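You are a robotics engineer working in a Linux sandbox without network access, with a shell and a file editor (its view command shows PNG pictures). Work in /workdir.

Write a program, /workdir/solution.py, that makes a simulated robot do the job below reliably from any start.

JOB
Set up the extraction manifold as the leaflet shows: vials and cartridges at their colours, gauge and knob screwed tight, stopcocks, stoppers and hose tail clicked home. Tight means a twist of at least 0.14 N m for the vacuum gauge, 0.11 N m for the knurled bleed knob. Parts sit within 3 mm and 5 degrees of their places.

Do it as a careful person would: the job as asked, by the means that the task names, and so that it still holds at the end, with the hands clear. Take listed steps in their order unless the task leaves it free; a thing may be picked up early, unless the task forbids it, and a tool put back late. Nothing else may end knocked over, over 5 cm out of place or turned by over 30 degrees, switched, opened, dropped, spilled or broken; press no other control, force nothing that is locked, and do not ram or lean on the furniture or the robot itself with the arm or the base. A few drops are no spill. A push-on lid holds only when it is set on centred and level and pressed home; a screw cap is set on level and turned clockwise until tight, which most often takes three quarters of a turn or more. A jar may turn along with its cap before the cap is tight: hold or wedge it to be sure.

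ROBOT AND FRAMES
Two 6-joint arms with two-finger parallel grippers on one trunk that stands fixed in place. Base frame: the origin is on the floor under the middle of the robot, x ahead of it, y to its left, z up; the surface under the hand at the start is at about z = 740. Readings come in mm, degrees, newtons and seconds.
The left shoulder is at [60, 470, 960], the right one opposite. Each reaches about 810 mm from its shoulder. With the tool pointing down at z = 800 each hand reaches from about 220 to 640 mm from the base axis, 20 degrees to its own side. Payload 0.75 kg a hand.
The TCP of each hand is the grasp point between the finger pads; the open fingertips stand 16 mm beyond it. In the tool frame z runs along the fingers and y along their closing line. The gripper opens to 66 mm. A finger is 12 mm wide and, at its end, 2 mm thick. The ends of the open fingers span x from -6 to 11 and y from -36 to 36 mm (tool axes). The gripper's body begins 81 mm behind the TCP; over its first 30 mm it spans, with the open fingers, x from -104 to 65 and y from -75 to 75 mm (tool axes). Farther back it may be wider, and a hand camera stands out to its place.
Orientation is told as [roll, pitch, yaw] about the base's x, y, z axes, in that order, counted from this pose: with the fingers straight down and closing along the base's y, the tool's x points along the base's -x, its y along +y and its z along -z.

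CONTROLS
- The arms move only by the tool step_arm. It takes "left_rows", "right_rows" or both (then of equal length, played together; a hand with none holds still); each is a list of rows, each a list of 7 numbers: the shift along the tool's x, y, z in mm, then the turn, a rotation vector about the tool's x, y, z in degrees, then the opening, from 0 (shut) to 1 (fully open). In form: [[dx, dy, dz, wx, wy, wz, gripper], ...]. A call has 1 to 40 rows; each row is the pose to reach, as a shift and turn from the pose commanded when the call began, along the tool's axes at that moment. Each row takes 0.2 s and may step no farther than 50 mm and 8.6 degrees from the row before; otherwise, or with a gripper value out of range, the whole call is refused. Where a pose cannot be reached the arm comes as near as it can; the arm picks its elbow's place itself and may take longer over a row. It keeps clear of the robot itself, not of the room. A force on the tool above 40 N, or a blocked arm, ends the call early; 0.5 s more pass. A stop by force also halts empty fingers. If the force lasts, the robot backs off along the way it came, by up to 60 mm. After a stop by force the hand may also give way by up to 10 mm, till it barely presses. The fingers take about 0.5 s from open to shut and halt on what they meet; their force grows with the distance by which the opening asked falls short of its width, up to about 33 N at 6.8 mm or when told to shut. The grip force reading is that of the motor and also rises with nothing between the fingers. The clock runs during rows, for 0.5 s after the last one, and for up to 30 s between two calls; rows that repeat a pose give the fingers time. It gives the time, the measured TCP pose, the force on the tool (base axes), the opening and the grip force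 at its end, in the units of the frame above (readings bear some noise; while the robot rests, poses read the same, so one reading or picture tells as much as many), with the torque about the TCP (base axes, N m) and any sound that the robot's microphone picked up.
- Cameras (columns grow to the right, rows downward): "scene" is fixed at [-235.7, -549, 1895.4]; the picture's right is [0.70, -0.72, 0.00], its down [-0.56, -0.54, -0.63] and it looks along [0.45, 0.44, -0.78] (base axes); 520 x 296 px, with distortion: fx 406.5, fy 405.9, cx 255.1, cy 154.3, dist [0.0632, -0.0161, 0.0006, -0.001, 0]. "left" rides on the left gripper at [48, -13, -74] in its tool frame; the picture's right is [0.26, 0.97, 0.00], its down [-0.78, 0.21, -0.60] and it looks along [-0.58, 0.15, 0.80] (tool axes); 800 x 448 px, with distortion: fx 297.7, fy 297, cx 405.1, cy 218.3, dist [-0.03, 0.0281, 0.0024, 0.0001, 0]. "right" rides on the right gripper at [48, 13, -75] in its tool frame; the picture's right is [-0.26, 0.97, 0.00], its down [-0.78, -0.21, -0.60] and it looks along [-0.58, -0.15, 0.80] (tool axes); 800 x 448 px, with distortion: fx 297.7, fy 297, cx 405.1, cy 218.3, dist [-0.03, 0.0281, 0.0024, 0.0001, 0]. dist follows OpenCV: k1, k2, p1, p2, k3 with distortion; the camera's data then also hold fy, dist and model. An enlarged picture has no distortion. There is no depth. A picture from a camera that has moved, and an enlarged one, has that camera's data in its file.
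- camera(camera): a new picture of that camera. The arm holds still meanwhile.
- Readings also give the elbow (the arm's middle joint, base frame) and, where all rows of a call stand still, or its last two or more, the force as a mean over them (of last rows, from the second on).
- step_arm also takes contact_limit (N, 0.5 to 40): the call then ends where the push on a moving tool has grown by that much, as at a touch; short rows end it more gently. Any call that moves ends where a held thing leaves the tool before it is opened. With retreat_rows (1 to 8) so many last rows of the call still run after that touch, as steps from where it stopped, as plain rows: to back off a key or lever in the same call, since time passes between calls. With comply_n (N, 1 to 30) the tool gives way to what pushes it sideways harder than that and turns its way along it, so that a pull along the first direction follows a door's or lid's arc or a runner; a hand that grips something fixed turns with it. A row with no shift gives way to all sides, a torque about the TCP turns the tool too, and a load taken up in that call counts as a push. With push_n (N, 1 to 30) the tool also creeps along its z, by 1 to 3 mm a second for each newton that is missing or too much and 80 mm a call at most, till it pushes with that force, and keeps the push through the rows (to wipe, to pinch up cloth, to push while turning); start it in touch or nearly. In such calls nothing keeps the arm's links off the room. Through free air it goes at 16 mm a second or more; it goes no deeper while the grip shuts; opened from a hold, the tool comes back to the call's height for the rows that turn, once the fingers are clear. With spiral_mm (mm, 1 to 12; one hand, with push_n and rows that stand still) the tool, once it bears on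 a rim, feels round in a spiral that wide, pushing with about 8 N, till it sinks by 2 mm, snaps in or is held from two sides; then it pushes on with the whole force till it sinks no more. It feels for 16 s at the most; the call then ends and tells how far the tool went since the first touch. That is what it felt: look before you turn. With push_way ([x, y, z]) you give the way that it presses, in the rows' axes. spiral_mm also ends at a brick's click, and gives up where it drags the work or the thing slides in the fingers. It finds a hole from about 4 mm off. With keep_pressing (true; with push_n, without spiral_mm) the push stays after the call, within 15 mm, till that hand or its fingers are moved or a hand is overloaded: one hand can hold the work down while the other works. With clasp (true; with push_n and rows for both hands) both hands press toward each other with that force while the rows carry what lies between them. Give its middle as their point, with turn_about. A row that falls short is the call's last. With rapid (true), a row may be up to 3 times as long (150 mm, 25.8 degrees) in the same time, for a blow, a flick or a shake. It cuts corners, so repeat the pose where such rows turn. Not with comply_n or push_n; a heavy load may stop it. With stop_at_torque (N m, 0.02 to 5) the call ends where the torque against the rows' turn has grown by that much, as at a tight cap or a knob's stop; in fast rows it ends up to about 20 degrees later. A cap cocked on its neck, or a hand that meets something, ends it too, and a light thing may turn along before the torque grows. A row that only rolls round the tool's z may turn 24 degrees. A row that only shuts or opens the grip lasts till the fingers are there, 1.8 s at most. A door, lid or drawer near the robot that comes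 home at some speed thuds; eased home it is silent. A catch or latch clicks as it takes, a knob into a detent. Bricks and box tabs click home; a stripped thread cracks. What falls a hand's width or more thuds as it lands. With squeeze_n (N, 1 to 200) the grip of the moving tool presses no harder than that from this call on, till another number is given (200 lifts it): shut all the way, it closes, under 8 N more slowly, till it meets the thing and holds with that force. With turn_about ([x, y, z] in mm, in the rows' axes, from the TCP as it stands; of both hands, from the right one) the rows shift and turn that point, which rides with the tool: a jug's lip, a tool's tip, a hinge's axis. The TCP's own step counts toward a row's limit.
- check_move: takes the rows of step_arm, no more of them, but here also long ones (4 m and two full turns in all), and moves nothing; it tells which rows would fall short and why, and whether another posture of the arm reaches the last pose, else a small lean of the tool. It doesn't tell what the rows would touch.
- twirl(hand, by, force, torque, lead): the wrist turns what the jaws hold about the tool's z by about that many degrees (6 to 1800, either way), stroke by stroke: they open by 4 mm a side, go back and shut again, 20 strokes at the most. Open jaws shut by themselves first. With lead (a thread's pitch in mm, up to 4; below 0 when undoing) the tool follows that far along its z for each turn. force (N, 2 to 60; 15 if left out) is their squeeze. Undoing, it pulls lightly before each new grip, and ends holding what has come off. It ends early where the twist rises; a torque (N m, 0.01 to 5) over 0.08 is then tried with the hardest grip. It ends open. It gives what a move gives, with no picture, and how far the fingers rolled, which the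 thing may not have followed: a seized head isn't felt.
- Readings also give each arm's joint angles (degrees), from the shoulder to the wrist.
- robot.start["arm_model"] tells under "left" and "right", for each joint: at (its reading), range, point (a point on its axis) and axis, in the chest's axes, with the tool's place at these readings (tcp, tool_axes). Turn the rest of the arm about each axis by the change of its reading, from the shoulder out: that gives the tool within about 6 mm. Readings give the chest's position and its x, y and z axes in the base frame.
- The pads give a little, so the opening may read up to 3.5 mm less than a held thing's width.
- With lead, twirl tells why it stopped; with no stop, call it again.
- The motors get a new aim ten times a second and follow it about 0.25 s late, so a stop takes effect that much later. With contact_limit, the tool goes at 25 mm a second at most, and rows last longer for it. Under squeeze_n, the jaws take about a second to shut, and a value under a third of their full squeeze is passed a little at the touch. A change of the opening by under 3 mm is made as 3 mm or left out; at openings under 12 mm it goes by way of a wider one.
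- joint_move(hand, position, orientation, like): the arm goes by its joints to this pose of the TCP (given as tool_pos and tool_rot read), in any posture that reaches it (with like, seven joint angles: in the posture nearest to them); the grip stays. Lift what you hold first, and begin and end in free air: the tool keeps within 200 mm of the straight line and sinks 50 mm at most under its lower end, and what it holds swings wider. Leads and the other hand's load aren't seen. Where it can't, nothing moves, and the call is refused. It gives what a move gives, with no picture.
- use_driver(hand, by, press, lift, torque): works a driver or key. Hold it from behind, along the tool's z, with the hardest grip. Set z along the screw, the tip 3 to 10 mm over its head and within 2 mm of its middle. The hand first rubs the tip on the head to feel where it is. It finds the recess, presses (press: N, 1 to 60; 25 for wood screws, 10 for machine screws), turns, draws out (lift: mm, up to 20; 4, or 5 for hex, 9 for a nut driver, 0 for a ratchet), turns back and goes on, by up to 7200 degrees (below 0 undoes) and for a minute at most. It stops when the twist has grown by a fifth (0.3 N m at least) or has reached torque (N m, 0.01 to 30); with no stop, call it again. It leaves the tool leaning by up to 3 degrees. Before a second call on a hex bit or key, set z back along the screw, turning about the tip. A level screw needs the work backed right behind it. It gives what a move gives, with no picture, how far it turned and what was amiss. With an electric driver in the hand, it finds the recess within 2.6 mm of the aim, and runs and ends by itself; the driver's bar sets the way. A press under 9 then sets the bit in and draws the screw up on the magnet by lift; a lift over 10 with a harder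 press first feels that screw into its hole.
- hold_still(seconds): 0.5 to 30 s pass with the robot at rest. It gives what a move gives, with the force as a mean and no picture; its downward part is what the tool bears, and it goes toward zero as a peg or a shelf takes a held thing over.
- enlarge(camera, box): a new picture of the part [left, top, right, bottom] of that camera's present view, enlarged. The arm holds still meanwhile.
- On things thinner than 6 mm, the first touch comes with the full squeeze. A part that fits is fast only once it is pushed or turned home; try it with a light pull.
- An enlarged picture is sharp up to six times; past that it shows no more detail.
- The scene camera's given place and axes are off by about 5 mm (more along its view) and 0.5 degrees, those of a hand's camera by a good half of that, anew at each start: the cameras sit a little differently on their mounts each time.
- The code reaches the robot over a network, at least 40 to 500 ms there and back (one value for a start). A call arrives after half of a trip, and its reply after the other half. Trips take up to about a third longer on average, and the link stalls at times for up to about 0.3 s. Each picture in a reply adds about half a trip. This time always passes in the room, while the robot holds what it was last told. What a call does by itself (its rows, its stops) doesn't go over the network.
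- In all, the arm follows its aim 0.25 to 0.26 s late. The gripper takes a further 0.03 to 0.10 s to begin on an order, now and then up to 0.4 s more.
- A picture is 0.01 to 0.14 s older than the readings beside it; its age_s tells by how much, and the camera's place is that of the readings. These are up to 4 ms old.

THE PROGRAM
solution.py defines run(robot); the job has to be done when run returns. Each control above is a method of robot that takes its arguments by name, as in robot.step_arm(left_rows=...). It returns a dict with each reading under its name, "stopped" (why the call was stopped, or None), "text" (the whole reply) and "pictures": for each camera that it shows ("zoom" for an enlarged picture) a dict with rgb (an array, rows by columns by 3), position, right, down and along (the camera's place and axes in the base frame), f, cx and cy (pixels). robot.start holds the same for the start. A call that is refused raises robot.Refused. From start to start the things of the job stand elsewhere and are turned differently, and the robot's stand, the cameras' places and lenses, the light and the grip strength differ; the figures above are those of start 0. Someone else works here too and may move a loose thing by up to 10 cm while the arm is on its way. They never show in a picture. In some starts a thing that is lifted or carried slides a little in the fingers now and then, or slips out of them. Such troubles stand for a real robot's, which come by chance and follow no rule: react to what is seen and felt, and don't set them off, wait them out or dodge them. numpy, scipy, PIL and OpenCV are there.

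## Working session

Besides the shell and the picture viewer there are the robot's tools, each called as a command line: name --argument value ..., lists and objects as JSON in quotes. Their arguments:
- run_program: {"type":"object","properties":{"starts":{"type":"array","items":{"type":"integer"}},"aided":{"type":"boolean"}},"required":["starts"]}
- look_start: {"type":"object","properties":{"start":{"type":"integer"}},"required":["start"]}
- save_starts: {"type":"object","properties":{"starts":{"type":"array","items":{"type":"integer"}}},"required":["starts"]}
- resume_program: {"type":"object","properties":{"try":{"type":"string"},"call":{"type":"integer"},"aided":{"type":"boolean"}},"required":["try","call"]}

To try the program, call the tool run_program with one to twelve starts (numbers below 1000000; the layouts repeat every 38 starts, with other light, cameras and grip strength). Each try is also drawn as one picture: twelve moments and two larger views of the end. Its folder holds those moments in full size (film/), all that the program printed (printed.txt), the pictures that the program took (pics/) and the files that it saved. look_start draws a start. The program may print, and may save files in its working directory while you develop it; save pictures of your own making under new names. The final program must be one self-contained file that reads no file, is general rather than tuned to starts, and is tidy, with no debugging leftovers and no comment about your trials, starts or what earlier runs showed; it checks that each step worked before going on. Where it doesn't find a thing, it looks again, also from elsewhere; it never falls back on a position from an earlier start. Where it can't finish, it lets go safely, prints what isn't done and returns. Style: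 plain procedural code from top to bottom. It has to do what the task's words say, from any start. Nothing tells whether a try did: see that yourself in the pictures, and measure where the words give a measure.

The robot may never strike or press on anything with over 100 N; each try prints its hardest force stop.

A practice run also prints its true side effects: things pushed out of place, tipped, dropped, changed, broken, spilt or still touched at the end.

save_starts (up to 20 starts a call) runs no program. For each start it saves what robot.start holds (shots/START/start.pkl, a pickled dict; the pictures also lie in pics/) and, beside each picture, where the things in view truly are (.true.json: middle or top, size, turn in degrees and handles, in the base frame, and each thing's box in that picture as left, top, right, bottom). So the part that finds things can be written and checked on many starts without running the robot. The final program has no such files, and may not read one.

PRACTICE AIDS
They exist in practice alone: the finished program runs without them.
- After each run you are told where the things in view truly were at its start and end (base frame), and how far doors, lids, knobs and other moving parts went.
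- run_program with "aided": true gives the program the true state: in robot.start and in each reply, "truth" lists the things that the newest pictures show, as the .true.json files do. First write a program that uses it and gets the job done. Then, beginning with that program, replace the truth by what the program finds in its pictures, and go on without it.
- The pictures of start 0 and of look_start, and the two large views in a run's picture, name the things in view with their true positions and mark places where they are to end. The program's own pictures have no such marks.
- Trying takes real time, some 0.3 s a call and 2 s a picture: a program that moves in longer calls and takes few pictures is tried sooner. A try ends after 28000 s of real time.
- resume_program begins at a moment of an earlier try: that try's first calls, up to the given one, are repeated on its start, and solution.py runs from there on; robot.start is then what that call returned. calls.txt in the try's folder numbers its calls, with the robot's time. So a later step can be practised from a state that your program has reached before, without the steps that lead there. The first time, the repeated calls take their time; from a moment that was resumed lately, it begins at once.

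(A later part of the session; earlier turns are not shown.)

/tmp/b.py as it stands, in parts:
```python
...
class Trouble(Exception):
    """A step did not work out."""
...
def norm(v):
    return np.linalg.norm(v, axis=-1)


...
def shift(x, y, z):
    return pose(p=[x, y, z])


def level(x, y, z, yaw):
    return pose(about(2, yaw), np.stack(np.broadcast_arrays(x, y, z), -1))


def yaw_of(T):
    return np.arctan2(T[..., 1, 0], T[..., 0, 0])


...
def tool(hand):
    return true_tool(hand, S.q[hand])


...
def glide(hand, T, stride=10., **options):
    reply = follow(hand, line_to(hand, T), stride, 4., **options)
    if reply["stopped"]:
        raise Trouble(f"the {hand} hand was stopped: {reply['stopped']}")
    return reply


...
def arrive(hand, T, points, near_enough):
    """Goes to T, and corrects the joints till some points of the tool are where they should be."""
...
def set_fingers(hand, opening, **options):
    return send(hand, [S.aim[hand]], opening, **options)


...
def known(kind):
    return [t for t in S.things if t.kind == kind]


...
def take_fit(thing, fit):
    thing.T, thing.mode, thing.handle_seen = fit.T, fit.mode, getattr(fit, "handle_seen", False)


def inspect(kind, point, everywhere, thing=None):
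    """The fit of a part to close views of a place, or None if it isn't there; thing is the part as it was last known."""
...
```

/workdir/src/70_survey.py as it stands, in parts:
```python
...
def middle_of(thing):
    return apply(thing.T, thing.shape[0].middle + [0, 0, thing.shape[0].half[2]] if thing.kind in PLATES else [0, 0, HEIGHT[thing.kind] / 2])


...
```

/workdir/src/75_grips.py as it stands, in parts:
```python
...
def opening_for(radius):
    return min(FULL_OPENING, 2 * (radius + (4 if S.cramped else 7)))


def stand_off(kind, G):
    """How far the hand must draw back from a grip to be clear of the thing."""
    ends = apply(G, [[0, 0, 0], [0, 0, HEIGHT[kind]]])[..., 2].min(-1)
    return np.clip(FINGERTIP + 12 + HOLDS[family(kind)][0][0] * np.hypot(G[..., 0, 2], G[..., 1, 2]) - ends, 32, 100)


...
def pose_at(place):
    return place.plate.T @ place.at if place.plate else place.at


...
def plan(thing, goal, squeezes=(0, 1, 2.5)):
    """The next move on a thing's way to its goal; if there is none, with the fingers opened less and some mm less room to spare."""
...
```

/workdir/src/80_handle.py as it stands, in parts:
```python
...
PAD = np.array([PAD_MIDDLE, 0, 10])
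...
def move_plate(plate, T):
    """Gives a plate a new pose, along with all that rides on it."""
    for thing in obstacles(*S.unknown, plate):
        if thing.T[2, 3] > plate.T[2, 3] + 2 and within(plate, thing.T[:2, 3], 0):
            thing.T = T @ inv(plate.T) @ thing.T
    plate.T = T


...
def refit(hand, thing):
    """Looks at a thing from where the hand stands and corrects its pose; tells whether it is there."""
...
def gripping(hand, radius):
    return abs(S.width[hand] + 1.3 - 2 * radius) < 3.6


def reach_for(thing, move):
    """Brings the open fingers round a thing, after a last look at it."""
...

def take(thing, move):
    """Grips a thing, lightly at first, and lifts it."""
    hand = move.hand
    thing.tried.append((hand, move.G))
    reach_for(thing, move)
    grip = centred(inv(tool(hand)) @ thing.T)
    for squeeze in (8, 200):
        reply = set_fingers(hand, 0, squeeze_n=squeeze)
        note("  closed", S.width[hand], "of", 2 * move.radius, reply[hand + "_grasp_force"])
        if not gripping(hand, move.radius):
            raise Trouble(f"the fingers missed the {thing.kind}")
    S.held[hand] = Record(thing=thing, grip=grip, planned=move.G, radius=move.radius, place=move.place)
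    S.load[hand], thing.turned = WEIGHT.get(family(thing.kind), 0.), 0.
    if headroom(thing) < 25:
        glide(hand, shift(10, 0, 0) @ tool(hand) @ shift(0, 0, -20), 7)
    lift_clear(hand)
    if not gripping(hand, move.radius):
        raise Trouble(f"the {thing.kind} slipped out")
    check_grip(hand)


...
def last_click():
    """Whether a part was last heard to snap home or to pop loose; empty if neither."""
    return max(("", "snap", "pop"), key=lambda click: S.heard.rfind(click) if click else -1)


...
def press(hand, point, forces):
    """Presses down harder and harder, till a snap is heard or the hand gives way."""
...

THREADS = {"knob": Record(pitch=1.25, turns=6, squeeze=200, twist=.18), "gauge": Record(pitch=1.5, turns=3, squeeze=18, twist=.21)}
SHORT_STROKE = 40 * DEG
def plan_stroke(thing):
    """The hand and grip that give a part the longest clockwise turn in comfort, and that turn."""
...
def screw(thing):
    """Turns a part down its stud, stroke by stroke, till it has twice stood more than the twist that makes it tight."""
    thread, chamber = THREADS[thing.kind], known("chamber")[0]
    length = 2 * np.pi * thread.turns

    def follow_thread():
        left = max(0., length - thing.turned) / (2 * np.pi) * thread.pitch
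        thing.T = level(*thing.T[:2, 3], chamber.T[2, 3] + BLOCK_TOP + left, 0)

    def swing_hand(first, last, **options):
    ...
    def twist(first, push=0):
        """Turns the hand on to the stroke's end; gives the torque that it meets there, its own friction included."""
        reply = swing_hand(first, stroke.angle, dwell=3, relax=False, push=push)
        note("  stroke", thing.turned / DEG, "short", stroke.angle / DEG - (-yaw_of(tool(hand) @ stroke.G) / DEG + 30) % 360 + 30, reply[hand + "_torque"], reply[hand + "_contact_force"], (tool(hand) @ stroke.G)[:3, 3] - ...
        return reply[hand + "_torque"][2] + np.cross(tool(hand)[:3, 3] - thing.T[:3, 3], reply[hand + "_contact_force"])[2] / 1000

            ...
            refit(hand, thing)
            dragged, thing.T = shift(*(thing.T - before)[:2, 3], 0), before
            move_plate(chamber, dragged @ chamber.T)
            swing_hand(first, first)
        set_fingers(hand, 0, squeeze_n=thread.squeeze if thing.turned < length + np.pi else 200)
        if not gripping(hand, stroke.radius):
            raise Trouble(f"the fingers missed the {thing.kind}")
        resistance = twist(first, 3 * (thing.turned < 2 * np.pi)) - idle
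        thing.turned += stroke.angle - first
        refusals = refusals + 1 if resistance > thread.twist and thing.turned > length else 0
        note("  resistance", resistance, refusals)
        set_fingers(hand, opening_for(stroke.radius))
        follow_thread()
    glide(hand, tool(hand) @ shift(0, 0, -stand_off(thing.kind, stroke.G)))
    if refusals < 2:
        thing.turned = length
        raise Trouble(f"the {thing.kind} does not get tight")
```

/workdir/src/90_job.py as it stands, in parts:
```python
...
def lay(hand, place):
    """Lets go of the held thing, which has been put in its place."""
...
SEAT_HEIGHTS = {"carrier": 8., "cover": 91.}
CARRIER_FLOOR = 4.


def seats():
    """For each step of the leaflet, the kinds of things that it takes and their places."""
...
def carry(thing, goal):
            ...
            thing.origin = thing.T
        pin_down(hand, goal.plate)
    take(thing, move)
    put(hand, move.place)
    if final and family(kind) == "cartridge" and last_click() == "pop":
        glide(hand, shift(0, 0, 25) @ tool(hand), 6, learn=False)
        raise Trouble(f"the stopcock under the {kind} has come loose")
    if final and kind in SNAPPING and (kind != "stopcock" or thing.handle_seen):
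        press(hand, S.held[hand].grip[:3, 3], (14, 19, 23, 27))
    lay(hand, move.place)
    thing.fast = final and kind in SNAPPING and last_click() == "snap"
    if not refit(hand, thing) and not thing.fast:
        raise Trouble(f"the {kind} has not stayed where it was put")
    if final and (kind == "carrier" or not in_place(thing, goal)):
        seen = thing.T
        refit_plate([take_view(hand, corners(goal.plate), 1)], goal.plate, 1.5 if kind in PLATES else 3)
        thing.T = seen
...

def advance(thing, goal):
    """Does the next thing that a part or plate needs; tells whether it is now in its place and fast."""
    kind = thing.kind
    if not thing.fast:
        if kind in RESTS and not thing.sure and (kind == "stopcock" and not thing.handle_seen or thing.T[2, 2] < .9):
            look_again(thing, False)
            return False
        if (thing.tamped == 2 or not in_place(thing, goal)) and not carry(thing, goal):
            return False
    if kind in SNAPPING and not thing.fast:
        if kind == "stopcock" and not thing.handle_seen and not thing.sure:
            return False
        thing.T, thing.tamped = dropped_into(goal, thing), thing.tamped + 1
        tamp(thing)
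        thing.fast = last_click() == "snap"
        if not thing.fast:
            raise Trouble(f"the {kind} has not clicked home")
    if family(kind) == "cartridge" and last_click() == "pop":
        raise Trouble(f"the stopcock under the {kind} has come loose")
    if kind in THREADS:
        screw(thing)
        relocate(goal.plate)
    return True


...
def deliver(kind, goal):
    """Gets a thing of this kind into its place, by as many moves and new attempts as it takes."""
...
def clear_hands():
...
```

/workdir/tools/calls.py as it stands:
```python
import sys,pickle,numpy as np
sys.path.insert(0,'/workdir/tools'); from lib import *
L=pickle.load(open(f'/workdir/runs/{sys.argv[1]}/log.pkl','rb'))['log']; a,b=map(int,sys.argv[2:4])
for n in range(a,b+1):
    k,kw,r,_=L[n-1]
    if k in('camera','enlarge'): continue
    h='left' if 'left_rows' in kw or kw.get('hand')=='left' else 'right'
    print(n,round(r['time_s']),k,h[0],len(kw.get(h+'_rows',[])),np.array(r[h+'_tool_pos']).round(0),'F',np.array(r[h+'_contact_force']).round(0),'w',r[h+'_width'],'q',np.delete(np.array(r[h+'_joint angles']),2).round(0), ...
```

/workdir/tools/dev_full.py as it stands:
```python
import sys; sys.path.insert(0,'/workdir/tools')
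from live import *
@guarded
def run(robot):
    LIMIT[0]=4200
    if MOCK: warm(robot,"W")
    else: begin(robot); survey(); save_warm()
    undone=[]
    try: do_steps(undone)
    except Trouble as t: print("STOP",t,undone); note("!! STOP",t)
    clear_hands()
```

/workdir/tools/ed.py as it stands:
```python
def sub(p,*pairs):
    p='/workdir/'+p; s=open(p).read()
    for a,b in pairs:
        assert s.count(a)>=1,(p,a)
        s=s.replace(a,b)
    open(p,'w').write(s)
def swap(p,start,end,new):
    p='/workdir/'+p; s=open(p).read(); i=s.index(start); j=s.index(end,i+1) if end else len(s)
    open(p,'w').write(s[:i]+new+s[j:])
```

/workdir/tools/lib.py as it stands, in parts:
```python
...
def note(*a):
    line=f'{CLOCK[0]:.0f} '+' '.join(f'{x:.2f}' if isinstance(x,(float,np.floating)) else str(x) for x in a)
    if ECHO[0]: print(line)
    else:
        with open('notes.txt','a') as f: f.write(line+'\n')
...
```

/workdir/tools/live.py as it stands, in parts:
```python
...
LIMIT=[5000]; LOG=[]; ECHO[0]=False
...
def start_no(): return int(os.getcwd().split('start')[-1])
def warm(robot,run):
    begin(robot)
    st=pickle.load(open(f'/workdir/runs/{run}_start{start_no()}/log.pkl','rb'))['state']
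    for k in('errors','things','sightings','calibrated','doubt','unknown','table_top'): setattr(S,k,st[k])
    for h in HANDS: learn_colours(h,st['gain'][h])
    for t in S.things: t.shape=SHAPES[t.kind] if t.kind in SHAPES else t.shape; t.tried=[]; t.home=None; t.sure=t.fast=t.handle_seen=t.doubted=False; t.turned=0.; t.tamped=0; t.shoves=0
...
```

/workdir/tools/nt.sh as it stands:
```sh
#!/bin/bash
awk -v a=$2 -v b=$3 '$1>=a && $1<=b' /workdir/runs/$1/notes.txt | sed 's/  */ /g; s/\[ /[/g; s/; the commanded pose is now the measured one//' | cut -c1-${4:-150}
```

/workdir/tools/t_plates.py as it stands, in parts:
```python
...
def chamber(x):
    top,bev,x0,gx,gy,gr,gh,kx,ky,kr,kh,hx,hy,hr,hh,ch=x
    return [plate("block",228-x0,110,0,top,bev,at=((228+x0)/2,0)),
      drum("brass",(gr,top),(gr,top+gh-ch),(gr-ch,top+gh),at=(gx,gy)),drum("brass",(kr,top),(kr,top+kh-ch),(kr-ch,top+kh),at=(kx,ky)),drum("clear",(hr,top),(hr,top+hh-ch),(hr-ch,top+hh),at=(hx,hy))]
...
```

```bash
cd /workdir; grep -n "def new_thing" -A8 src/70_survey.py; grep -n "^HANDLE" src/*.py; cat > /tmp/e1.py <<'EOF'
import sys; sys.path.insert(0,'/workdir/tools')
from ed import *
sub('src/80_handle.py',
('''def take(thing, move):
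    """Grips a thing, lightly at first, and lifts it."""
''','''def grasp(thing, move):
    """Grips a thing, lightly at first."""
'''),
('''    S.held[hand] = Record(thing=thing, grip=grip, planned=move.G, radius=move.radius, place=move.place)
''','''    S.held[hand] = Record(thing=thing, grip=grip, planned=move.G, radius=move.radius, place=move.place)


def take(thing, move):
    hand = move.hand
    grasp(thing, move)
'''),
('twist=.18), "gauge": Record(pitch=1.5, turns=3, squeeze=18, twist=.21)}','twist=.15), "gauge": Record(pitch=1.5, turns=3, squeeze=18, twist=.18)}'),
('till it has twice stood more than the twist','till it has stood more than the twist'),
)
swap('src/80_handle.py','''    follow_thread()
    stroke = plan_stroke(thing)''',None,'''    def tight():
        twists = np.array([0, 0, 0, 0] + hard) - np.median(free) * (np.arange(4 + len(hard)) > 3)
        note("  twists", np.median(free), twists[-4:])
        return thing.turned > length and max(twists[-2:].min(), twists[-4:].mean() * 1.2) > thread.twist

    follow_thread()
    stroke = plan_stroke(thing)
    hand = stroke.hand
    thing.tried.append((hand, stroke.G))
    reach_for(thing, stroke)
    follow_thread()
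    free, hard = [twist(0)], []  # the torques of strokes with nothing to resist them, and of those at the thread's end
    for count in range(120):
        if tight() or thing.turned > 1.3 * length + 2 * np.pi:
            break
        first = stroke.angle - np.clip(length + 70 * DEG - thing.turned, min(SHORT_STROKE, stroke.angle), stroke.angle)
        swing_hand(stroke.angle, first, dwell=1)
        if len(free) < 3 and thing.turned >= length:
            free.append(twist(first))
            continue
        if count % 3 == 2 or thing.turned > length:
            before = thing.T
            refit(hand, thing)
            dragged, thing.T = shift(*(thing.T - before)[:2, 3], 0), before
            move_plate(chamber, dragged @ chamber.T)
            swing_hand(first, first)
        start = thing.T @ level(0, 0, 0, -first) @ inv(stroke.G)
        if norm((start - tool(hand))[:3, 3]) > 3:
            arrive(hand, start, PAD[None], 1.2)
        set_fingers(hand, 0, squeeze_n=thread.squeeze if thing.turned < length + np.pi else 200)
        if not gripping(hand, stroke.radius):
            raise Trouble(f"the fingers missed the {thing.kind}")
        thing.turned += stroke.angle - first
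        (hard if thing.turned > length - 60 * DEG else free).append(twist(first, 3 * (thing.turned < 2 * np.pi + stroke.angle - first)))
        set_fingers(hand, opening_for(stroke.radius))
        follow_thread()
    glide(hand, tool(hand) @ shift(0, 0, -stand_off(thing.kind, stroke.G)))
    if not tight():
        thing.turned = length
        raise Trouble(f"the {thing.kind} does not get tight")
''')
sub('src/80_handle.py',
('''        twists = np.array([0, 0, 0, 0] + hard) - np.median(free) * (np.arange(4 + len(hard)) > 3)
''','''        twists = np.r_[np.zeros(4), np.array(hard) - np.median(free)]
'''),
('''        thing.turned += stroke.angle - first
        (hard if thing.turned > length - 60 * DEG else free).append(twist(first, 3 * (thing.turned < 2 * np.pi + stroke.angle - first)))
''','''        torque = twist(first, 3 * (thing.turned < 2 * np.pi))
        thing.turned += stroke.angle - first
        (hard if thing.turned > length - 60 * DEG else free).append(torque)
'''))
sub('src/90_job.py',
('''def advance(thing, goal):''','''def true_up(stopcock, goal):
    """Turns a stopcock that has clicked home askew, which frees it, and presses it home anew; tells whether it did."""
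    fit = not stopcock.handle_seen and inspect("stopcock", middle_of(stopcock), False, stopcock)
    if fit:
        take_fit(stopcock, fit)
    note("  yaw", stopcock.handle_seen, gap(pose_at(goal), stopcock.T)[5] / DEG)
    askew = stopcock.handle_seen and abs(gap(pose_at(goal), stopcock.T)[5]) > 3.2 * DEG
    move = askew and stopcock.trued < 2 and plan(stopcock, goal)
    if not move or move.place is not goal:
        return False
    hand, stopcock.trued = move.hand, stopcock.trued + 1
    grasp(stopcock, move)
    grip = S.held[hand].grip
    arrive(hand, level(*stopcock.T[:3, 3], yaw_of(pose_at(goal))) @ inv(grip), grip[None, :3, 3], 1.5)
    press(hand, grip[:3, 3], SNAP_FORCES)
    lay(hand, goal)
    stopcock.fast = last_click() == "snap"
    refit(hand, stopcock)
    return True


def advance(thing, goal):'''),
('''        press(hand, S.held[hand].grip[:3, 3], (14, 19, 23, 27))''','''        press(hand, S.held[hand].grip[:3, 3], SNAP_FORCES)'''),
('''CARRIER_FLOOR = 4.
''','''CARRIER_FLOOR = 4.
SNAP_FORCES = (14, 19, 23, 27)
'''),
('''        thing.fast = last_click() == "snap"
        if not thing.fast:
            raise Trouble(f"the {kind} has not clicked home")
''','''        thing.fast, thing.handle_seen = last_click() == "snap", False
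        if not thing.fast:
            raise Trouble(f"the {kind} has not clicked home")
    if kind == "stopcock" and true_up(thing, goal):
        return False
'''))
EOF
python /tmp/e1.py; grep -n "tamped=" src/*.py
```

```text
131:def new_thing(kind):
132-    return Record(kind=kind, shape=SHAPES[kind], home=None, tried=[], turned=0., tamped=0, shoves=0,
133-                  sure=False, doubted=False, fast=False, handle_seen=False)
134-
135-
136-def known(kind):
137-    return [t for t in S.things if t.kind == kind]
138-
139-
src/50_find.py:144:HANDLE = np.array([(x, y, z) for x in (-1.2, 1.2) for y in (-11.3, -12.8) for z in (11, 15, 19, 23, 25)])
src/70_survey.py:132:    return Record(kind=kind, shape=SHAPES[kind], home=None, tried=[], turned=0., tamped=0, shoves=0,
```

```bash
cd /workdir; cat > /tmp/e2.py <<'EOF'
import sys; sys.path.insert(0,'/workdir/tools')
from ed import *
sub('src/70_survey.py',('tamped=0, shoves=0,','tamped=0, trued=0, shoves=0,'))
sub('src/90_job.py',('''    arrive(hand, level(*stopcock.T[:3, 3], yaw_of(pose_at(goal))) @ inv(grip), grip[None, :3, 3], 1.5)
''','''    glide(hand, level(*stopcock.T[:3, 3], yaw_of(pose_at(goal))) @ inv(grip), learn=False)
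'''))
EOF
python /tmp/e2.py; cat solution.py; cat tools/live.py; ls runs | grep -E "^03[1-4]"; grep -E "DONE|!!|plan" runs/033*/notes.txt | cut -c1-150 | head -20
```

```text
import sys; sys.path.insert(0,'/workdir/tools')
from live import *
@guarded
def run(robot):
    LIMIT[0]=1500
    warm(robot,"W")
    steps=seats()
    if start_no()==36:
        deliver(*steps[1][0]); clear_hands(); return
    deliver(*steps[4][0])
    for n,(kind,goal) in enumerate(steps[6][1:3]):
        deliver(kind,goal)
        thing=[t for t in known('stopcock') if t.home is goal][0]
        move=plan(thing,goal); hand=move.hand; S.heard=''
        reach_for(thing,move); grip=centred(inv(tool(hand))@thing.T)
        set_fingers(hand,0,squeeze_n=8); set_fingers(hand,0,squeeze_n=200)
        S.held[hand]=Record(thing=thing,grip=grip,planned=move.G,radius=move.radius,place=goal)
        check_grip(hand); T0=thing.T; G0=S.held[hand].grip; tool0=tool(hand)
        if n==0:
            for a in (3,6,9,12,16,20):
                r=glide(hand,T0@level(0,0,0,a*DEG)@inv(G0),3,learn=False)
                check_grip(hand)
                note('TWIST',a,gap(T0,tool(hand)@G0)[5]/DEG,gap(T0,thing.T)*[1,1,1,57,57,57],r[hand+'_torque'],r[hand+'_contact_force'],S.heard)
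        else:
            for f in (3,6,9,12,16,20):
                r=bear_down(hand,tool0,-f,G0[:3,3])
                note('PULL',f,(tool(hand)-tool0)[:3,3],r[hand+'_contact_force'],S.heard)
                if (tool(hand)-tool0)[2,3]>3: break
            check_grip(hand); refit_plate([take_view(hand,corners(goal.plate),1)],goal.plate)
            glide(hand,tool0,3,learn=False); press(hand,G0[:3,3],(6,14,19,23,27))
        seen=thing.T; lay(hand,goal); thing.T=seen; refit(hand,thing); in_place(thing,goal)
        relocate(goal.plate)
    clear_hands()
"""dev harness for live experiments"""
import sys; sys.path.insert(0,'/workdir/tools')
from lib import *
import lib, resource
LIMIT=[5000]; LOG=[]; ECHO[0]=False
class Rec:
    def __init__(s,robot): s.r=robot; s.start=robot.start; s.Refused=robot.Refused
    def __getattr__(s,k):
        def f(**kw):
            t=time.time(); r=getattr(s.r,k)(**kw)
            LOG.append((k,kw,{a:b for a,b in r.items() if a!='pictures'},time.time()-t)); CLOCK[0]=r.get('time_s',CLOCK[0])
            x=' | '.join(l for l in r.get('text','').split('\n') if l and not l.startswith(('left_','right_','chest','truth','time_s','left joints allow','right joints allow','stops so far')))
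            if CLOCK[0]>LIMIT[0]: raise RuntimeError('dev time limit')
            if x and k not in('camera','enlarge'): note('   >>',len(LOG),k,x[:400])
            return r
        return f
def save(**extra): pickle.dump(dict(log=LOG,**extra),open('log.pkl','wb'))
def extra_text(r): return ' | '.join(l for l in r['text'].split('\n') if not l.startswith(('left_','right_','chest','truth')))
ALL=[]
_take=take_view
def _logged(*a,**k):
    v=_take(*a,**k); v.n=len(ALL); v.tag=getattr(S,'tag',''); v.truth=LOG[-1][2].get('truth')
    d={a:b for a,b in v.__dict__.items() if a not in('rgb','hidden','maps','blank')}; os.makedirs('views',exist_ok=True); cv2.imwrite(f'views/{v.n}.png',np.dstack([v.rgb,v.blank]),[cv2.IMWRITE_PNG_COMPRESSION,1]); d['T']={id(t):(t.kind,t.T) for t in S.things}; d['held']=S.held[v.hand] and (S.held[v.hand].thing.kind,S.held[v.hand].grip); d['t']=CLOCK[0]; d['call']=len(LOG); ALL.append(d); return v
lib.take_view=take_view=_logged
def dump(**extra):
    st={k:v for k,v in S.__dict__.items() if k not in('robot','views','likeness')}
    pickle.dump(dict(log=LOG,views=ALL,state=st,kept=[v.n for v in S.views],truth=S.robot.start.get('truth'),**extra),open('log.pkl','wb'))
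def truth_of(name): return [o for o in S.robot.start['truth'] if name in o['name']]

def all_truth():
    T={}
    for r in [S.robot.start]+[l[2] for l in LOG]:
        for o in r.get('truth') or []: T[(o['name'],*o['centre'])]=o
    return list(T.values())
def guarded(fn):
    import traceback
    def run(robot):
        try: fn(Rec(robot))
        except Exception: print("".join(traceback.format_exc().splitlines(True)[-1:])); note(traceback.format_exc())
        print('cpu',round(time.process_time()),'calls',len(LOG),'MB',resource.getrusage(0).ru_maxrss//1000); dump()
    return run
def start_no(): return int(os.getcwd().split('start')[-1])
def warm(robot,run):
    begin(robot)
    st=pickle.load(open(f'/workdir/runs/{run}_start{start_no()}/log.pkl','rb'))['state']
    for k in('errors','things','sightings','calibrated','doubt','unknown','table_top'): setattr(S,k,st[k])
    for h in HANDS: learn_colours(h,st['gain'][h])
    for t in S.things: t.shape=SHAPES[t.kind] if t.kind in SHAPES else t.shape; t.tried=[]; t.home=None; t.sure=t.fast=t.handle_seen=t.doubted=False; t.turned=0.; t.tamped=0; t.shoves=0
MOCK='/tmp/m_start' in os.getcwd()
def save_warm(name='W'):
    os.makedirs(f'/workdir/runs/{name}_start{start_no()}',exist_ok=True)
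    pickle.dump(dict(state={k:v for k,v in S.__dict__.items() if k not in('robot','views','likeness')},views=[],kept=[],truth=None),open(f'/workdir/runs/{name}_start{start_no()}/log.pkl','wb'))
034_start25
034_start31
034_start36grep: runs/033*/notes.txt: No such file or directory
```

```bash
cd /workdir; sed -i 's/t.tamped=0; t.shoves=0/t.tamped=0; t.trued=0; t.shoves=0/' tools/live.py; cp tools/dev_full.py solution.py; (timeout 500 python tools/mock.py 28 2>&1 | tail -8 | cut -c1-200) & (timeout 500 python tools/mock.py 36 2>&1 | tail -8 | cut -c1-200); wait
```

```text
cpu 115 calls 983 MB 207
mock time 1990
cpu 116 calls 945 MB 211
mock time 1910
```

```bash
cd /workdir; for n in 28 36; do grep -c DONE /tmp/m_start$n/notes.txt; grep -E '!!|Error|yaw |twists' /tmp/m_start$n/notes.txt | cut -c1-150 | tail -9; done
cat > solution.py <<'EOF'
import sys; sys.path.insert(0,'/workdir/tools')
from live import *
@guarded
def run(robot):
    LIMIT[0]=1500
    warm(robot,"W")
    steps=seats()
    if start_no()==36:
        deliver(*steps[1][0]); clear_hands(); return
    deliver(*steps[4][0])
    for n,(kind,goal) in enumerate(steps[6][1:4]):
        true_at=goal.at; goal.at=true_at@level(0,0,0,[7,-4.5,4][n]*DEG)
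        deliver(kind,goal)
        thing=[t for t in known('stopcock') if t.home is goal][0]
        goal.at=true_at; thing.home=None; thing.handle_seen=n!=1; note("AGAIN")
        for _ in range(4):
            if advance(thing,goal): break
        thing.home=goal; note("DONE again",S.heard)
    clear_hands()
EOF
```

```text
20
735   twists 0.00 [0.  0.  0.  0.4]
745   twists 0.00 [0.  0.  0.4 0.4]
747   twists 0.00 [0.  0.  0.4 0.4]
1276   yaw False -0.14
1380   yaw False -0.18
1451   yaw False -0.16
1556   yaw False -0.20
1597 !! the stopcock under the red cartridge has come loose
1672   yaw False -0.14
20
797   twists 0.00 [0.  0.  0.  0.4]
807   twists 0.00 [0.  0.  0.4 0.4]
810   twists 0.00 [0.  0.  0.4 0.4]
1254   yaw False 0.47
1314   yaw False 0.38
1473   yaw False -0.01
1590   yaw False 0.15
1634 !! the stopcock under the blue cartridge has come loose
1716   yaw False 0.47
```

run_program --starts '[25,36,33]'

```text
start 25: the program ran to its end; ended at 380 s after 184 calls; force stops 0; side effects: none; picture: runs/035_start25/film.png
truly, at the start (base frame, mm): glass manifold chamber middle [409.0, 256.0, 797.0], turned 4.0 degrees; vial carrier middle [289.0, 500.0, 788.0], turned -90.0 degrees; manifold cover middle [560.0, 525.0, 772.0], turned -70.0 degrees; red collection vial middle [385.0, 482.0, 786.0], turned -88.0 degrees; red extraction cartridge middle [655.0, -168.0, 782.0], turned 129.0 degrees; yellow collection vial middle [370.0, 653.0, 786.0], turned 149.0 degrees; yellow extraction cartridge middle [499.0, -206.0, 782.0], turned 44.0 degrees; green collection vial middle [405.0, 399.0, 786.0], turned -153.0 degrees; green extraction cartridge middle [584.0, 16.0, 752.0], turned 89.0 degrees; blue collection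 vial middle [370.0, 554.0, 786.0], turned -90.0 degrees; blue extraction cartridge middle [641.0, -106.0, 782.0], turned -153.0 degrees; stopcock middle [420.0, 3.0, 769.0], turned -87.0 degrees; stopcock middle [422.0, -41.0, 769.0], turned -87.0 degrees; stopcock middle [424.0, -85.0, 769.0], turned -87.0 degrees; stopcock middle [395.0, -230.0, 745.0], turned -122.0 degrees; port stopper middle [364.0, 0.0, 763.0], turned -87.0 degrees
truly, at the end (base frame, mm): glass manifold chamber middle [409.0, 256.0, 797.0], turned 4.0 degrees; vial carrier middle [289.0, 500.0, 788.0], turned -90.0 degrees; manifold cover middle [354.0, 253.0, 863.0], turned 4.0 degrees; red collection vial middle [385.0, 482.0, 786.0], turned -88.0 degrees; red extraction cartridge middle [655.0, -168.0, 782.0], turned 129.0 degrees; yellow collection vial middle [370.0, 653.0, 786.0], turned 149.0 degrees; yellow extraction cartridge middle [499.0, -206.0, 782.0], turned 44.0 degrees; green extraction cartridge middle [584.0, 16.0, 752.0], turned 89.0 degrees; blue collection vial middle [370.0, 554.0, 786.0], turned -90.0 degrees; blue extraction cartridge middle [641.0, -106.0, 782.0], turned -153.0 degrees; stopcock middle [439.0, 255.0, 890.0], turned 6.0 degrees; stopcock middle [395.0, 252.0, 890.0], turned 4.0 degrees; vacuum gauge middle [344.0, -301.0, 758.0], turned 50.0 degrees; knurled bleed knob middle [350.0, -94.0, 770.0], turned 84.0 degrees; hose tail middle [328.0, -28.0, 765.0], turned -135.0 degrees
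cpu 25 calls 184 MB 173

start 36: the program ran to its end; ended at 613 s after 315 calls; force stops 0; side effects: none; picture: runs/035_start36/film.png
truly, at the start (base frame, mm): glass manifold chamber middle [400.0, 185.0, 797.0], turned -25.0 degrees; vial carrier middle [264.0, 446.0, 788.0], turned -89.0 degrees; manifold cover middle [500.0, 587.0, 772.0], turned 86.0 degrees; red collection vial middle [387.0, 549.0, 786.0], turned -112.0 degrees; red extraction cartridge middle [569.0, -52.0, 782.0], turned -7.0 degrees; yellow collection vial middle [338.0, 664.0, 786.0], turned 136.0 degrees; yellow extraction cartridge middle [581.0, -195.0, 782.0], turned -107.0 degrees; green collection vial middle [385.0, 357.0, 786.0], turned 5.0 degrees; green extraction cartridge middle [548.0, -17.0, 752.0], turned 100.0 degrees; blue collection vial middle [284.0, 591.0, 786.0], turned -11.0 degrees; blue extraction cartridge middle [616.0, -115.0, 782.0], turned -163.0 degrees; stopcock middle [368.0, 7.0, 745.0], turned 100.0 degrees; stopcock middle [391.0, -83.0, 769.0], turned -90.0 degrees; stopcock middle [391.0, -127.0, 769.0], turned -90.0 degrees; stopcock middle [426.0, -247.0, 745.0], turned 80.0 degrees; port stopper middle [286.0, 33.0, 746.0], turned -146.0 degrees
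truly, at the end (base frame, mm): glass manifold chamber middle [392.0, 185.0, 797.0], turned -27.0 degrees; vial carrier middle [264.0, 446.0, 788.0], turned -89.0 degrees; manifold cover middle [500.0, 587.0, 772.0], turned 86.0 degrees; red collection vial middle [387.0, 549.0, 786.0], turned -112.0 degrees; yellow collection vial middle [338.0, 664.0, 786.0], turned 136.0 degrees; yellow extraction cartridge middle [581.0, -195.0, 782.0], turned -107.0 degrees; green collection vial middle [385.0, 357.0, 786.0], turned 5.0 degrees; green extraction cartridge middle [548.0, -17.0, 752.0], turned 100.0 degrees; blue collection vial middle [284.0, 591.0, 786.0], turned -11.0 degrees; stopcock middle [368.0, 7.0, 745.0], turned 100.0 degrees; stopcock middle [391.0, -83.0, 769.0], turned -90.0 degrees; stopcock middle [391.0, -127.0, 769.0], turned -90.0 degrees; stopcock middle [426.0, -247.0, 745.0], turned 80.0 degrees; port stopper middle [286.0, 33.0, 746.0], turned -146.0 degrees; port stopper middle [335.0, -83.0, 763.0], turned -90.0 degrees; vacuum gauge middle [273.0, -189.0, 776.0], turned -17.0 degrees
cpu 25 calls 315 MB 183

start 33: the program ran to its end; ended at 521 s after 279 calls; force stops 0; side effects: none; picture: runs/035_start33/film.png
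truly, at the start (base frame, mm): glass manifold chamber middle [414.0, 142.0, 797.0], turned 128.0 degrees; vial carrier middle [257.0, 555.0, 788.0], turned -100.0 degrees; manifold cover middle [525.0, 577.0, 772.0], turned 168.0 degrees; red collection vial middle [545.0, 379.0, 786.0], turned 58.0 degrees; red extraction cartridge middle [455.0, -133.0, 790.0], turned -90.0 degrees; yellow collection vial middle [364.0, 618.0, 786.0], turned -81.0 degrees; yellow extraction cartridge middle [434.0, -336.0, 782.0], turned -61.0 degrees; green collection vial middle [384.0, 405.0, 786.0], turned 160.0 degrees; green extraction cartridge middle [529.0, -105.0, 782.0], turned 175.0 degrees; blue collection vial middle [391.0, 464.0, 786.0], turned -65.0 degrees; blue extraction cartridge middle [598.0, -54.0, 782.0], turned -151.0 degrees; stopcock middle [391.0, -89.0, 769.0], turned -90.0 degrees; stopcock middle [391.0, -133.0, 769.0], turned -90.0 degrees; stopcock middle [391.0, -177.0, 769.0], turned -90.0 degrees; stopcock middle [231.0, -259.0, 745.0], turned 73.0 degrees; port stopper middle [335.0, -89.0, 763.0], turned -90.0 degrees
truly, at the end (base frame, mm): glass manifold chamber middle [414.0, 142.0, 797.0], turned 128.0 degrees; vial carrier middle [257.0, 555.0, 788.0], turned -100.0 degrees; manifold cover middle [448.0, 100.0, 863.0], turned 128.0 degrees; red collection vial middle [545.0, 379.0, 786.0], turned 58.0 degrees; red extraction cartridge middle [455.0, -133.0, 790.0], turned -90.0 degrees; yellow collection vial middle [364.0, 618.0, 786.0], turned -81.0 degrees; yellow extraction cartridge middle [434.0, -336.0, 782.0], turned -61.0 degrees; green collection vial middle [384.0, 405.0, 786.0], turned 160.0 degrees; green extraction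 cartridge middle [529.0, -105.0, 782.0], turned 175.0 degrees; blue collection vial middle [391.0, 464.0, 786.0], turned -65.0 degrees; blue extraction cartridge middle [598.0, -54.0, 782.0], turned -151.0 degrees; stopcock middle [399.0, 169.0, 890.0], turned 131.0 degrees; stopcock middle [475.0, 71.0, 890.0], turned 128.0 degrees; stopcock middle [426.0, 134.0, 890.0], turned 127.0 degrees; stopcock middle [231.0, -259.0, 745.0], turned 73.0 degrees; vacuum gauge middle [305.0, -280.0, 758.0], turned -180.0 degrees
cpu 35 calls 279 MB 179
```

```bash
cd /workdir; for n in 25 33; do grep -E '!!|Error|yaw |DONE|AGAIN|heard|press|tamp' runs/035_start$n/notes.txt | cut -c1-130 | tail -42; echo; done;  grep -E '!!|Error|twists|DONE|arrive' runs/035_start36/notes.txt | cut -c1-130 | tail -12;  grep -E '  stroke' runs/035_start36/notes.txt | cut -c1-130 | tail -12
```

```text
81 DONE cover
130   press 14 [ 0.07  0.19 -0.5 ] [3.5, -4.8, 22.9] 10.50
132   press 19 [-0.03  0.2  -0.89] [1.7, -1.4, 24.9] 10.10
134    >> 62 step_arm heard: snap
134   press 23 [ 0.46 -0.14 -1.89] [2.3, -0.1, 27.3] 10.10
139   yaw True -2.76
139 DONE stopcock
139 AGAIN
139   yaw True 4.24
160   yaw True 4.77
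175    >> 84 step_arm heard: pop
177    >> 85 step_arm heard: snap
177   press 14 [ 0.32 -0.   -0.3 ] [1.6, -1.4, 26.7] 10.90
182   yaw True 0.97
182 DONE again snappopsnap
240   press 14 [ 0.44  0.18 -0.79] [-2.9, 3.7, 20.1] 10.90
242    >> 113 step_arm heard: snap
242   press 19 [ 0.09  0.14 -1.6 ] [1.1, -0.4, 25.8] 10.90
247   yaw True -0.03
247 DONE stopcock
247 AGAIN
255   yaw True -4.33
273    >> 129 step_arm heard: pop
275   press 14 [ 0.11 -0.01 -0.39] [-1.4, 1.0, 21.6] 10.90
277    >> 131 step_arm heard: snap
277   press 19 [ 0.21  0.09 -0.6 ] [-2.1, 2.2, 25.7] 10.90
282   yaw True -0.12
282 DONE again snappopsnap
333   press 14 [ 0.13  0.12 -0.3 ] [-2.7, 2.3, 20.0] 10.90
335    >> 160 step_arm heard: snap
335   press 19 [ 0.28 -0.35 -1.5 ] [-1.8, 1.3, 26.4] 10.90
340   yaw True 0.19
340 DONE stopcock
340 AGAIN
340   yaw True 4.18
362    >> 174 step_arm heard: pop
364   press 14 [ 0.34  0.24 -0.3 ] [-9.1, 6.9, 18.5] 10.90
365    >> 176 step_arm heard: snap
365   press 19 [ 0.65  0.46 -0.51] [-2.7, 2.4, 25.9] 10.90
370   yaw True 2.05
370 DONE again snappopsnap

72 DONE cover
170 !! the stopcock does not sit in its place
224   press 14 [ 0.08 -0.02 -0.2 ] [2.6, -2.4, 19.7] 10.70
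226    >> 121 step_arm heard: snap
226   press 19 [ 0.46 -0.38 -2.29] [11.7, -10.1, 27.5] 10.70
230   yaw True -0.31
230 DONE stopcock
230 AGAIN
230   yaw True 6.69
252   yaw True 6.87
266    >> 146 step_arm heard: pop
267   press 14 [ 0.26  0.28 -0.4 ] [-9.1, 5.3, 15.9] 10.70
269    >> 148 step_arm heard: snap
269   press 19 [ 0.55  0.12 -1.5 ] [-7.0, 2.0, 20.8] 10.70
273   yaw True 0.80
273 DONE again snappopsnap
379 tamp left 0 0.42
396   press 6 [-0.11  0.13 -0.11] [-7.2, 7.9, 8.9] 0.00
398   press 15 [ 0.21  0.11 -0.31] [1.0, -1.3, 23.7] 0.00
399    >> 216 step_arm heard: snap
399   press 21 [ 0.1   0.33 -1.01] [-6.3, 6.3, 27.8] 0.00
410   yaw True 0.25
410 DONE stopcock
410 AGAIN
417   yaw True -6.48
435    >> 235 step_arm heard: pop
436   press 14 [ 0.12  0.03 -0.2 ] [-5.4, 5.8, 18.0] 11.10
438    >> 237 step_arm heard: snap
438   press 19 [-0.12  0.07 -1.21] [-2.3, 2.8, 25.3] 11.10
442   yaw True -0.24
442 DONE again snappopsnap
504   press 14 [ 0.1  -0.02 -0.29] [8.5, -3.7, 24.1] 10.40
505    >> 270 step_arm heard: snap
505   press 19 [ 0.05  0.08 -1.19] [-1.4, 0.1, 25.6] 10.40
510   yaw True -1.53
510 DONE stopcock
510 AGAIN
510   yaw True 2.47
510 DONE again snap

522   twists 0.07 [0. 0. 0. 0.]
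532   twists 0.07 [0. 0. 0. 0.]
540   twists 0.07 [0. 0. 0. 0.]
548   twists 0.07 [0. 0. 0. 0.]
558   twists 0.07 [0. 0. 0. 0.]
566   twists 0.07 [0. 0. 0. 0.]
574   twists 0.07 [0. 0. 0. 0.]
584   twists 0.07 [0.   0.   0.   0.25]
592   twists 0.07 [0.   0.   0.25 0.13]
601   twists 0.07 [0.   0.25 0.13 0.26]
603   twists 0.07 [0.   0.25 0.13 0.26]
606 DONE knob
505   stroke 1560.00 short -0.01 [0.08, 0.34, 0.06] [6.2, -6.0, 0.1] [-0.27 -1.89  0.94] 24.50 32.80
513   stroke 1620.00 short 0.08 [0.2, 0.36, 0.01] [7.4, -7.8, -0.2] [-0.15 -2.64  2.13] 24.50 33.10
521   stroke 1680.00 short -0.00 [-0.21, -0.3, 0.09] [-14.8, 12.2, 0.2] [-0.48 -2.29  1.47] 24.50 33.00
531   stroke 1740.00 short 0.09 [-0.27, -0.21, 0.12] [-14.3, 11.8, 0.6] [-0.05 -1.54  1.06] 24.50 33.00
539   stroke 1800.00 short -0.03 [-0.25, -0.06, 0.12] [-3.7, 2.0, -0.3] [-0.23 -2.06  1.36] 24.80 32.90
547   stroke 1860.00 short 0.01 [-0.02, -0.12, 0.06] [-4.2, 3.5, 0.3] [-0.44 -2.15  1.88] 24.50 33.20
557   stroke 1920.00 short 0.07 [-0.21, -0.21, 0.08] [-5.3, 4.4, 0.0] [ 0.16 -1.64  2.19] 24.50 33.20
565   stroke 1980.00 short -0.00 [-0.25, -0.25, 0.09] [-5.7, 3.4, 0.3] [-0.01 -2.09  0.88] 24.80 33.20
573   stroke 2040.00 short -0.08 [-0.02, 0.04, 0.09] [-2.8, 0.0, -1.0] [-0.01 -2.97  2.09] 24.50 33.30
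583   stroke 2100.00 short 1.00 [0.03, -0.02, 0.31] [5.1, -5.5, 0.2] [ 0.14 -2.03 -0.5 ] 24.50 33.40
591   stroke 2160.00 short 0.80 [-0.06, -0.37, 0.25] [-10.6, 6.7, -0.6] [-1.59 -3.31  1.92] 24.80 32.90
600   stroke 2220.00 short 1.00 [-0.02, -0.11, 0.34] [-2.5, 2.6, 0.2] [-0.03 -0.89  2.  ] 24.80 32.90
```

```bash
cd /workdir; tools/nt.sh 035_start33 230 274 170; python tools/calls.py 035_start33 128 148 | cut -c1-220
```

```text
230 handle 0.00 0.70 0.35
230 refit stopcock 0.83 0.83 151 [0. 0.68 -0.19] [-1.67 -1.56 0.02] [0.03 -0.03 1. 870.52]
230 off stopcock [0.48 -0.47 -0.19 -1.66 -1.55 -0.3 ]
230 yaw True -0.31
230 DONE stopcock
230 AGAIN
230 yaw True 6.69
230 plan stopcock left tilt 20 height 34.50 grip 1.41 take 2.13 total 3.10 direct 3.10 False
233 handle 0.00 0.70 0.31
233 refit stopcock 0.84 0.84 150 [-0.06 -0.24 -0.16] [-0.15 -0.09 -0.2 ] [0.03 -0.03 1. 870.36]
238 arrive [0.05 0.18 4.81]
240 arrive [-1.49 0.84 -2.24]
241 arrive [-1.41 0.74 -1.85]
243 arrive [0.14 0.76 -1.54]
245 closed 10.70 of 12.00 12.90
246 closed 10.40 of 12.00 29.50
252 handle 0.00 0.70 0.31
252 refit stopcock 0.86 0.86 151 [0.17 0.32 -0.16] [-1.5 -1.13 6.79] [0.02 -0.02 1. 870.55]
252 yaw True 6.87
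252 plan stopcock left tilt 20 height 34.50 grip 1.41 take 2.13 total 3.10 direct 3.10 False
256 handle 0.00 0.70 0.29
256 refit stopcock 0.85 0.85 152 [-0.1 0.07 -0.13] [-0.15 -0.26 -0.18] [0.03 -0.03 1. 870.42]
260 arrive [0.73 0.3 0.53]
262 closed 11.10 of 12.00 12.60
264 closed 10.70 of 12.00 33.10
266 >> 146 step_arm heard: pop
267 press 14 [0.26 0.28 -0.4 ] [-9.1, 5.3, 15.9] 10.70
269 >> 148 step_arm heard: snap
269 press 19 [0.55 0.12 -1.5 ] [-7.0, 2.0, 20.8] 10.70
273 handle 0.00 0.70 0.24
273 refit stopcock 0.85 0.85 154 [0.11 0.3 -0.04] [-1.3 -0.85 0.92] [0.02 -0.02 1. 870.66]
273 yaw True 0.80
273 DONE again snappopsnap
128 235 step_arm l 6 [474.  78. 935.] F [-3.  4. -2.] w 25.9 q [ 38.  44.  47.  16.  84. -72.] 
129 238 step_arm l 9 [473.  70. 909.] F [ 14. -11.   2.] w 25.9 q [ 39.  46.  49.  16.  81. -72.] 
130 240 step_arm l 6 [474.  70. 916.] F [ 4. -3.  0.] w 25.9 q [ 38.  46.  48.  16.  81. -72.] 
131 241 step_arm l 5 [474.  70. 915.] F [ 8. -6.  1.] w 25.9 q [ 38.  46.  48.  16.  81. -72.] 
132 243 step_arm l 5 [473.  70. 915.] F [-14.  11.  -6.] w 25.9 q [ 38.  46.  48.  16.  81. -72.] 
133 245 step_arm l 1 [473.  70. 915.] F [ 4. -3.  0.] w 10.7 q [ 38.  46.  48.  16.  81. -72.] 
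134 246 step_arm l 1 [473.  70. 915.] F [-8.  6. -1.] w 10.4 q [ 38.  46.  48.  16.  81. -72.] 
135 248 step_arm l 7 [472.  70. 915.] F [-5.  2. -1.] w 10.4 q [ 38.  46.  48.  19.  82. -80.] 
136 249 step_arm l 2 [472.  70. 915.] F [ 1. -2. -0.] w 10.4 q [ 38.  46.  48.  19.  82. -80.] 
137 250 step_arm l 1 [472.  70. 916.] F [ 1. -0. -0.] w 26.3 q [ 38.  46.  48.  19.  82. -80.] 
138 252 step_arm l 9 [476.  81. 946.] F [-0.  0. -2.] w 26.3 q [ 36.  44.  45.  19.  86. -79.] 
140 256 step_arm l 6 [475.  81. 943.] F [ 8. -6.  1.] w 26.3 q [ 38.  43.  48.  16.  84. -72.] 
142 258 step_arm l 6 [475.  79. 938.] F [-13.  10.  -5.] w 26.3 q [ 38.  44.  47.  16.  84. -72.] 
143 260 step_arm l 9 [472.  70. 913.] F [ 4. -3.  0.] w 26.3 q [ 38.  45.  49.  16.  80. -72.] 
144 262 step_arm l 1 [472.  70. 913.] F [ 4. -3. -1.] w 11.1 q [ 38.  45.  49.  16.  80. -72.] 
145 264 step_arm l 1 [472.  70. 913.] F [ 4. -4. -0.] w 10.7 q [ 38.  45.  49.  16.  80. -72.] 
146 266 step_arm l 7 [472.  72. 915.] F [-8.  4. -4.] w 10.7 q [ 38.  46.  49.  19.  82. -80.] 
147 267 step_arm l 4 [473.  72. 914.] F [-9.  5. 16.] w 10.7 q [ 38.  46.  49.  19.  81. -80.] 
148 269 step_arm l 4 [473.  72. 913.] F [-7.  2. 21.] w 10.7 q [ 37.  46.  49.  19.  81. -80.] 
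```

```bash
cd /workdir; sed -i 's/stopcock.trued < 2/stopcock.trued < 3/' src/90_job.py; cp tools/dev_full.py solution.py; df -h /workdir | tail -1; du -sh runs; cp -r src /tmp/src_036
```

```text
/dev/vda        252G   16G   67G  19% /
11G	runs
```

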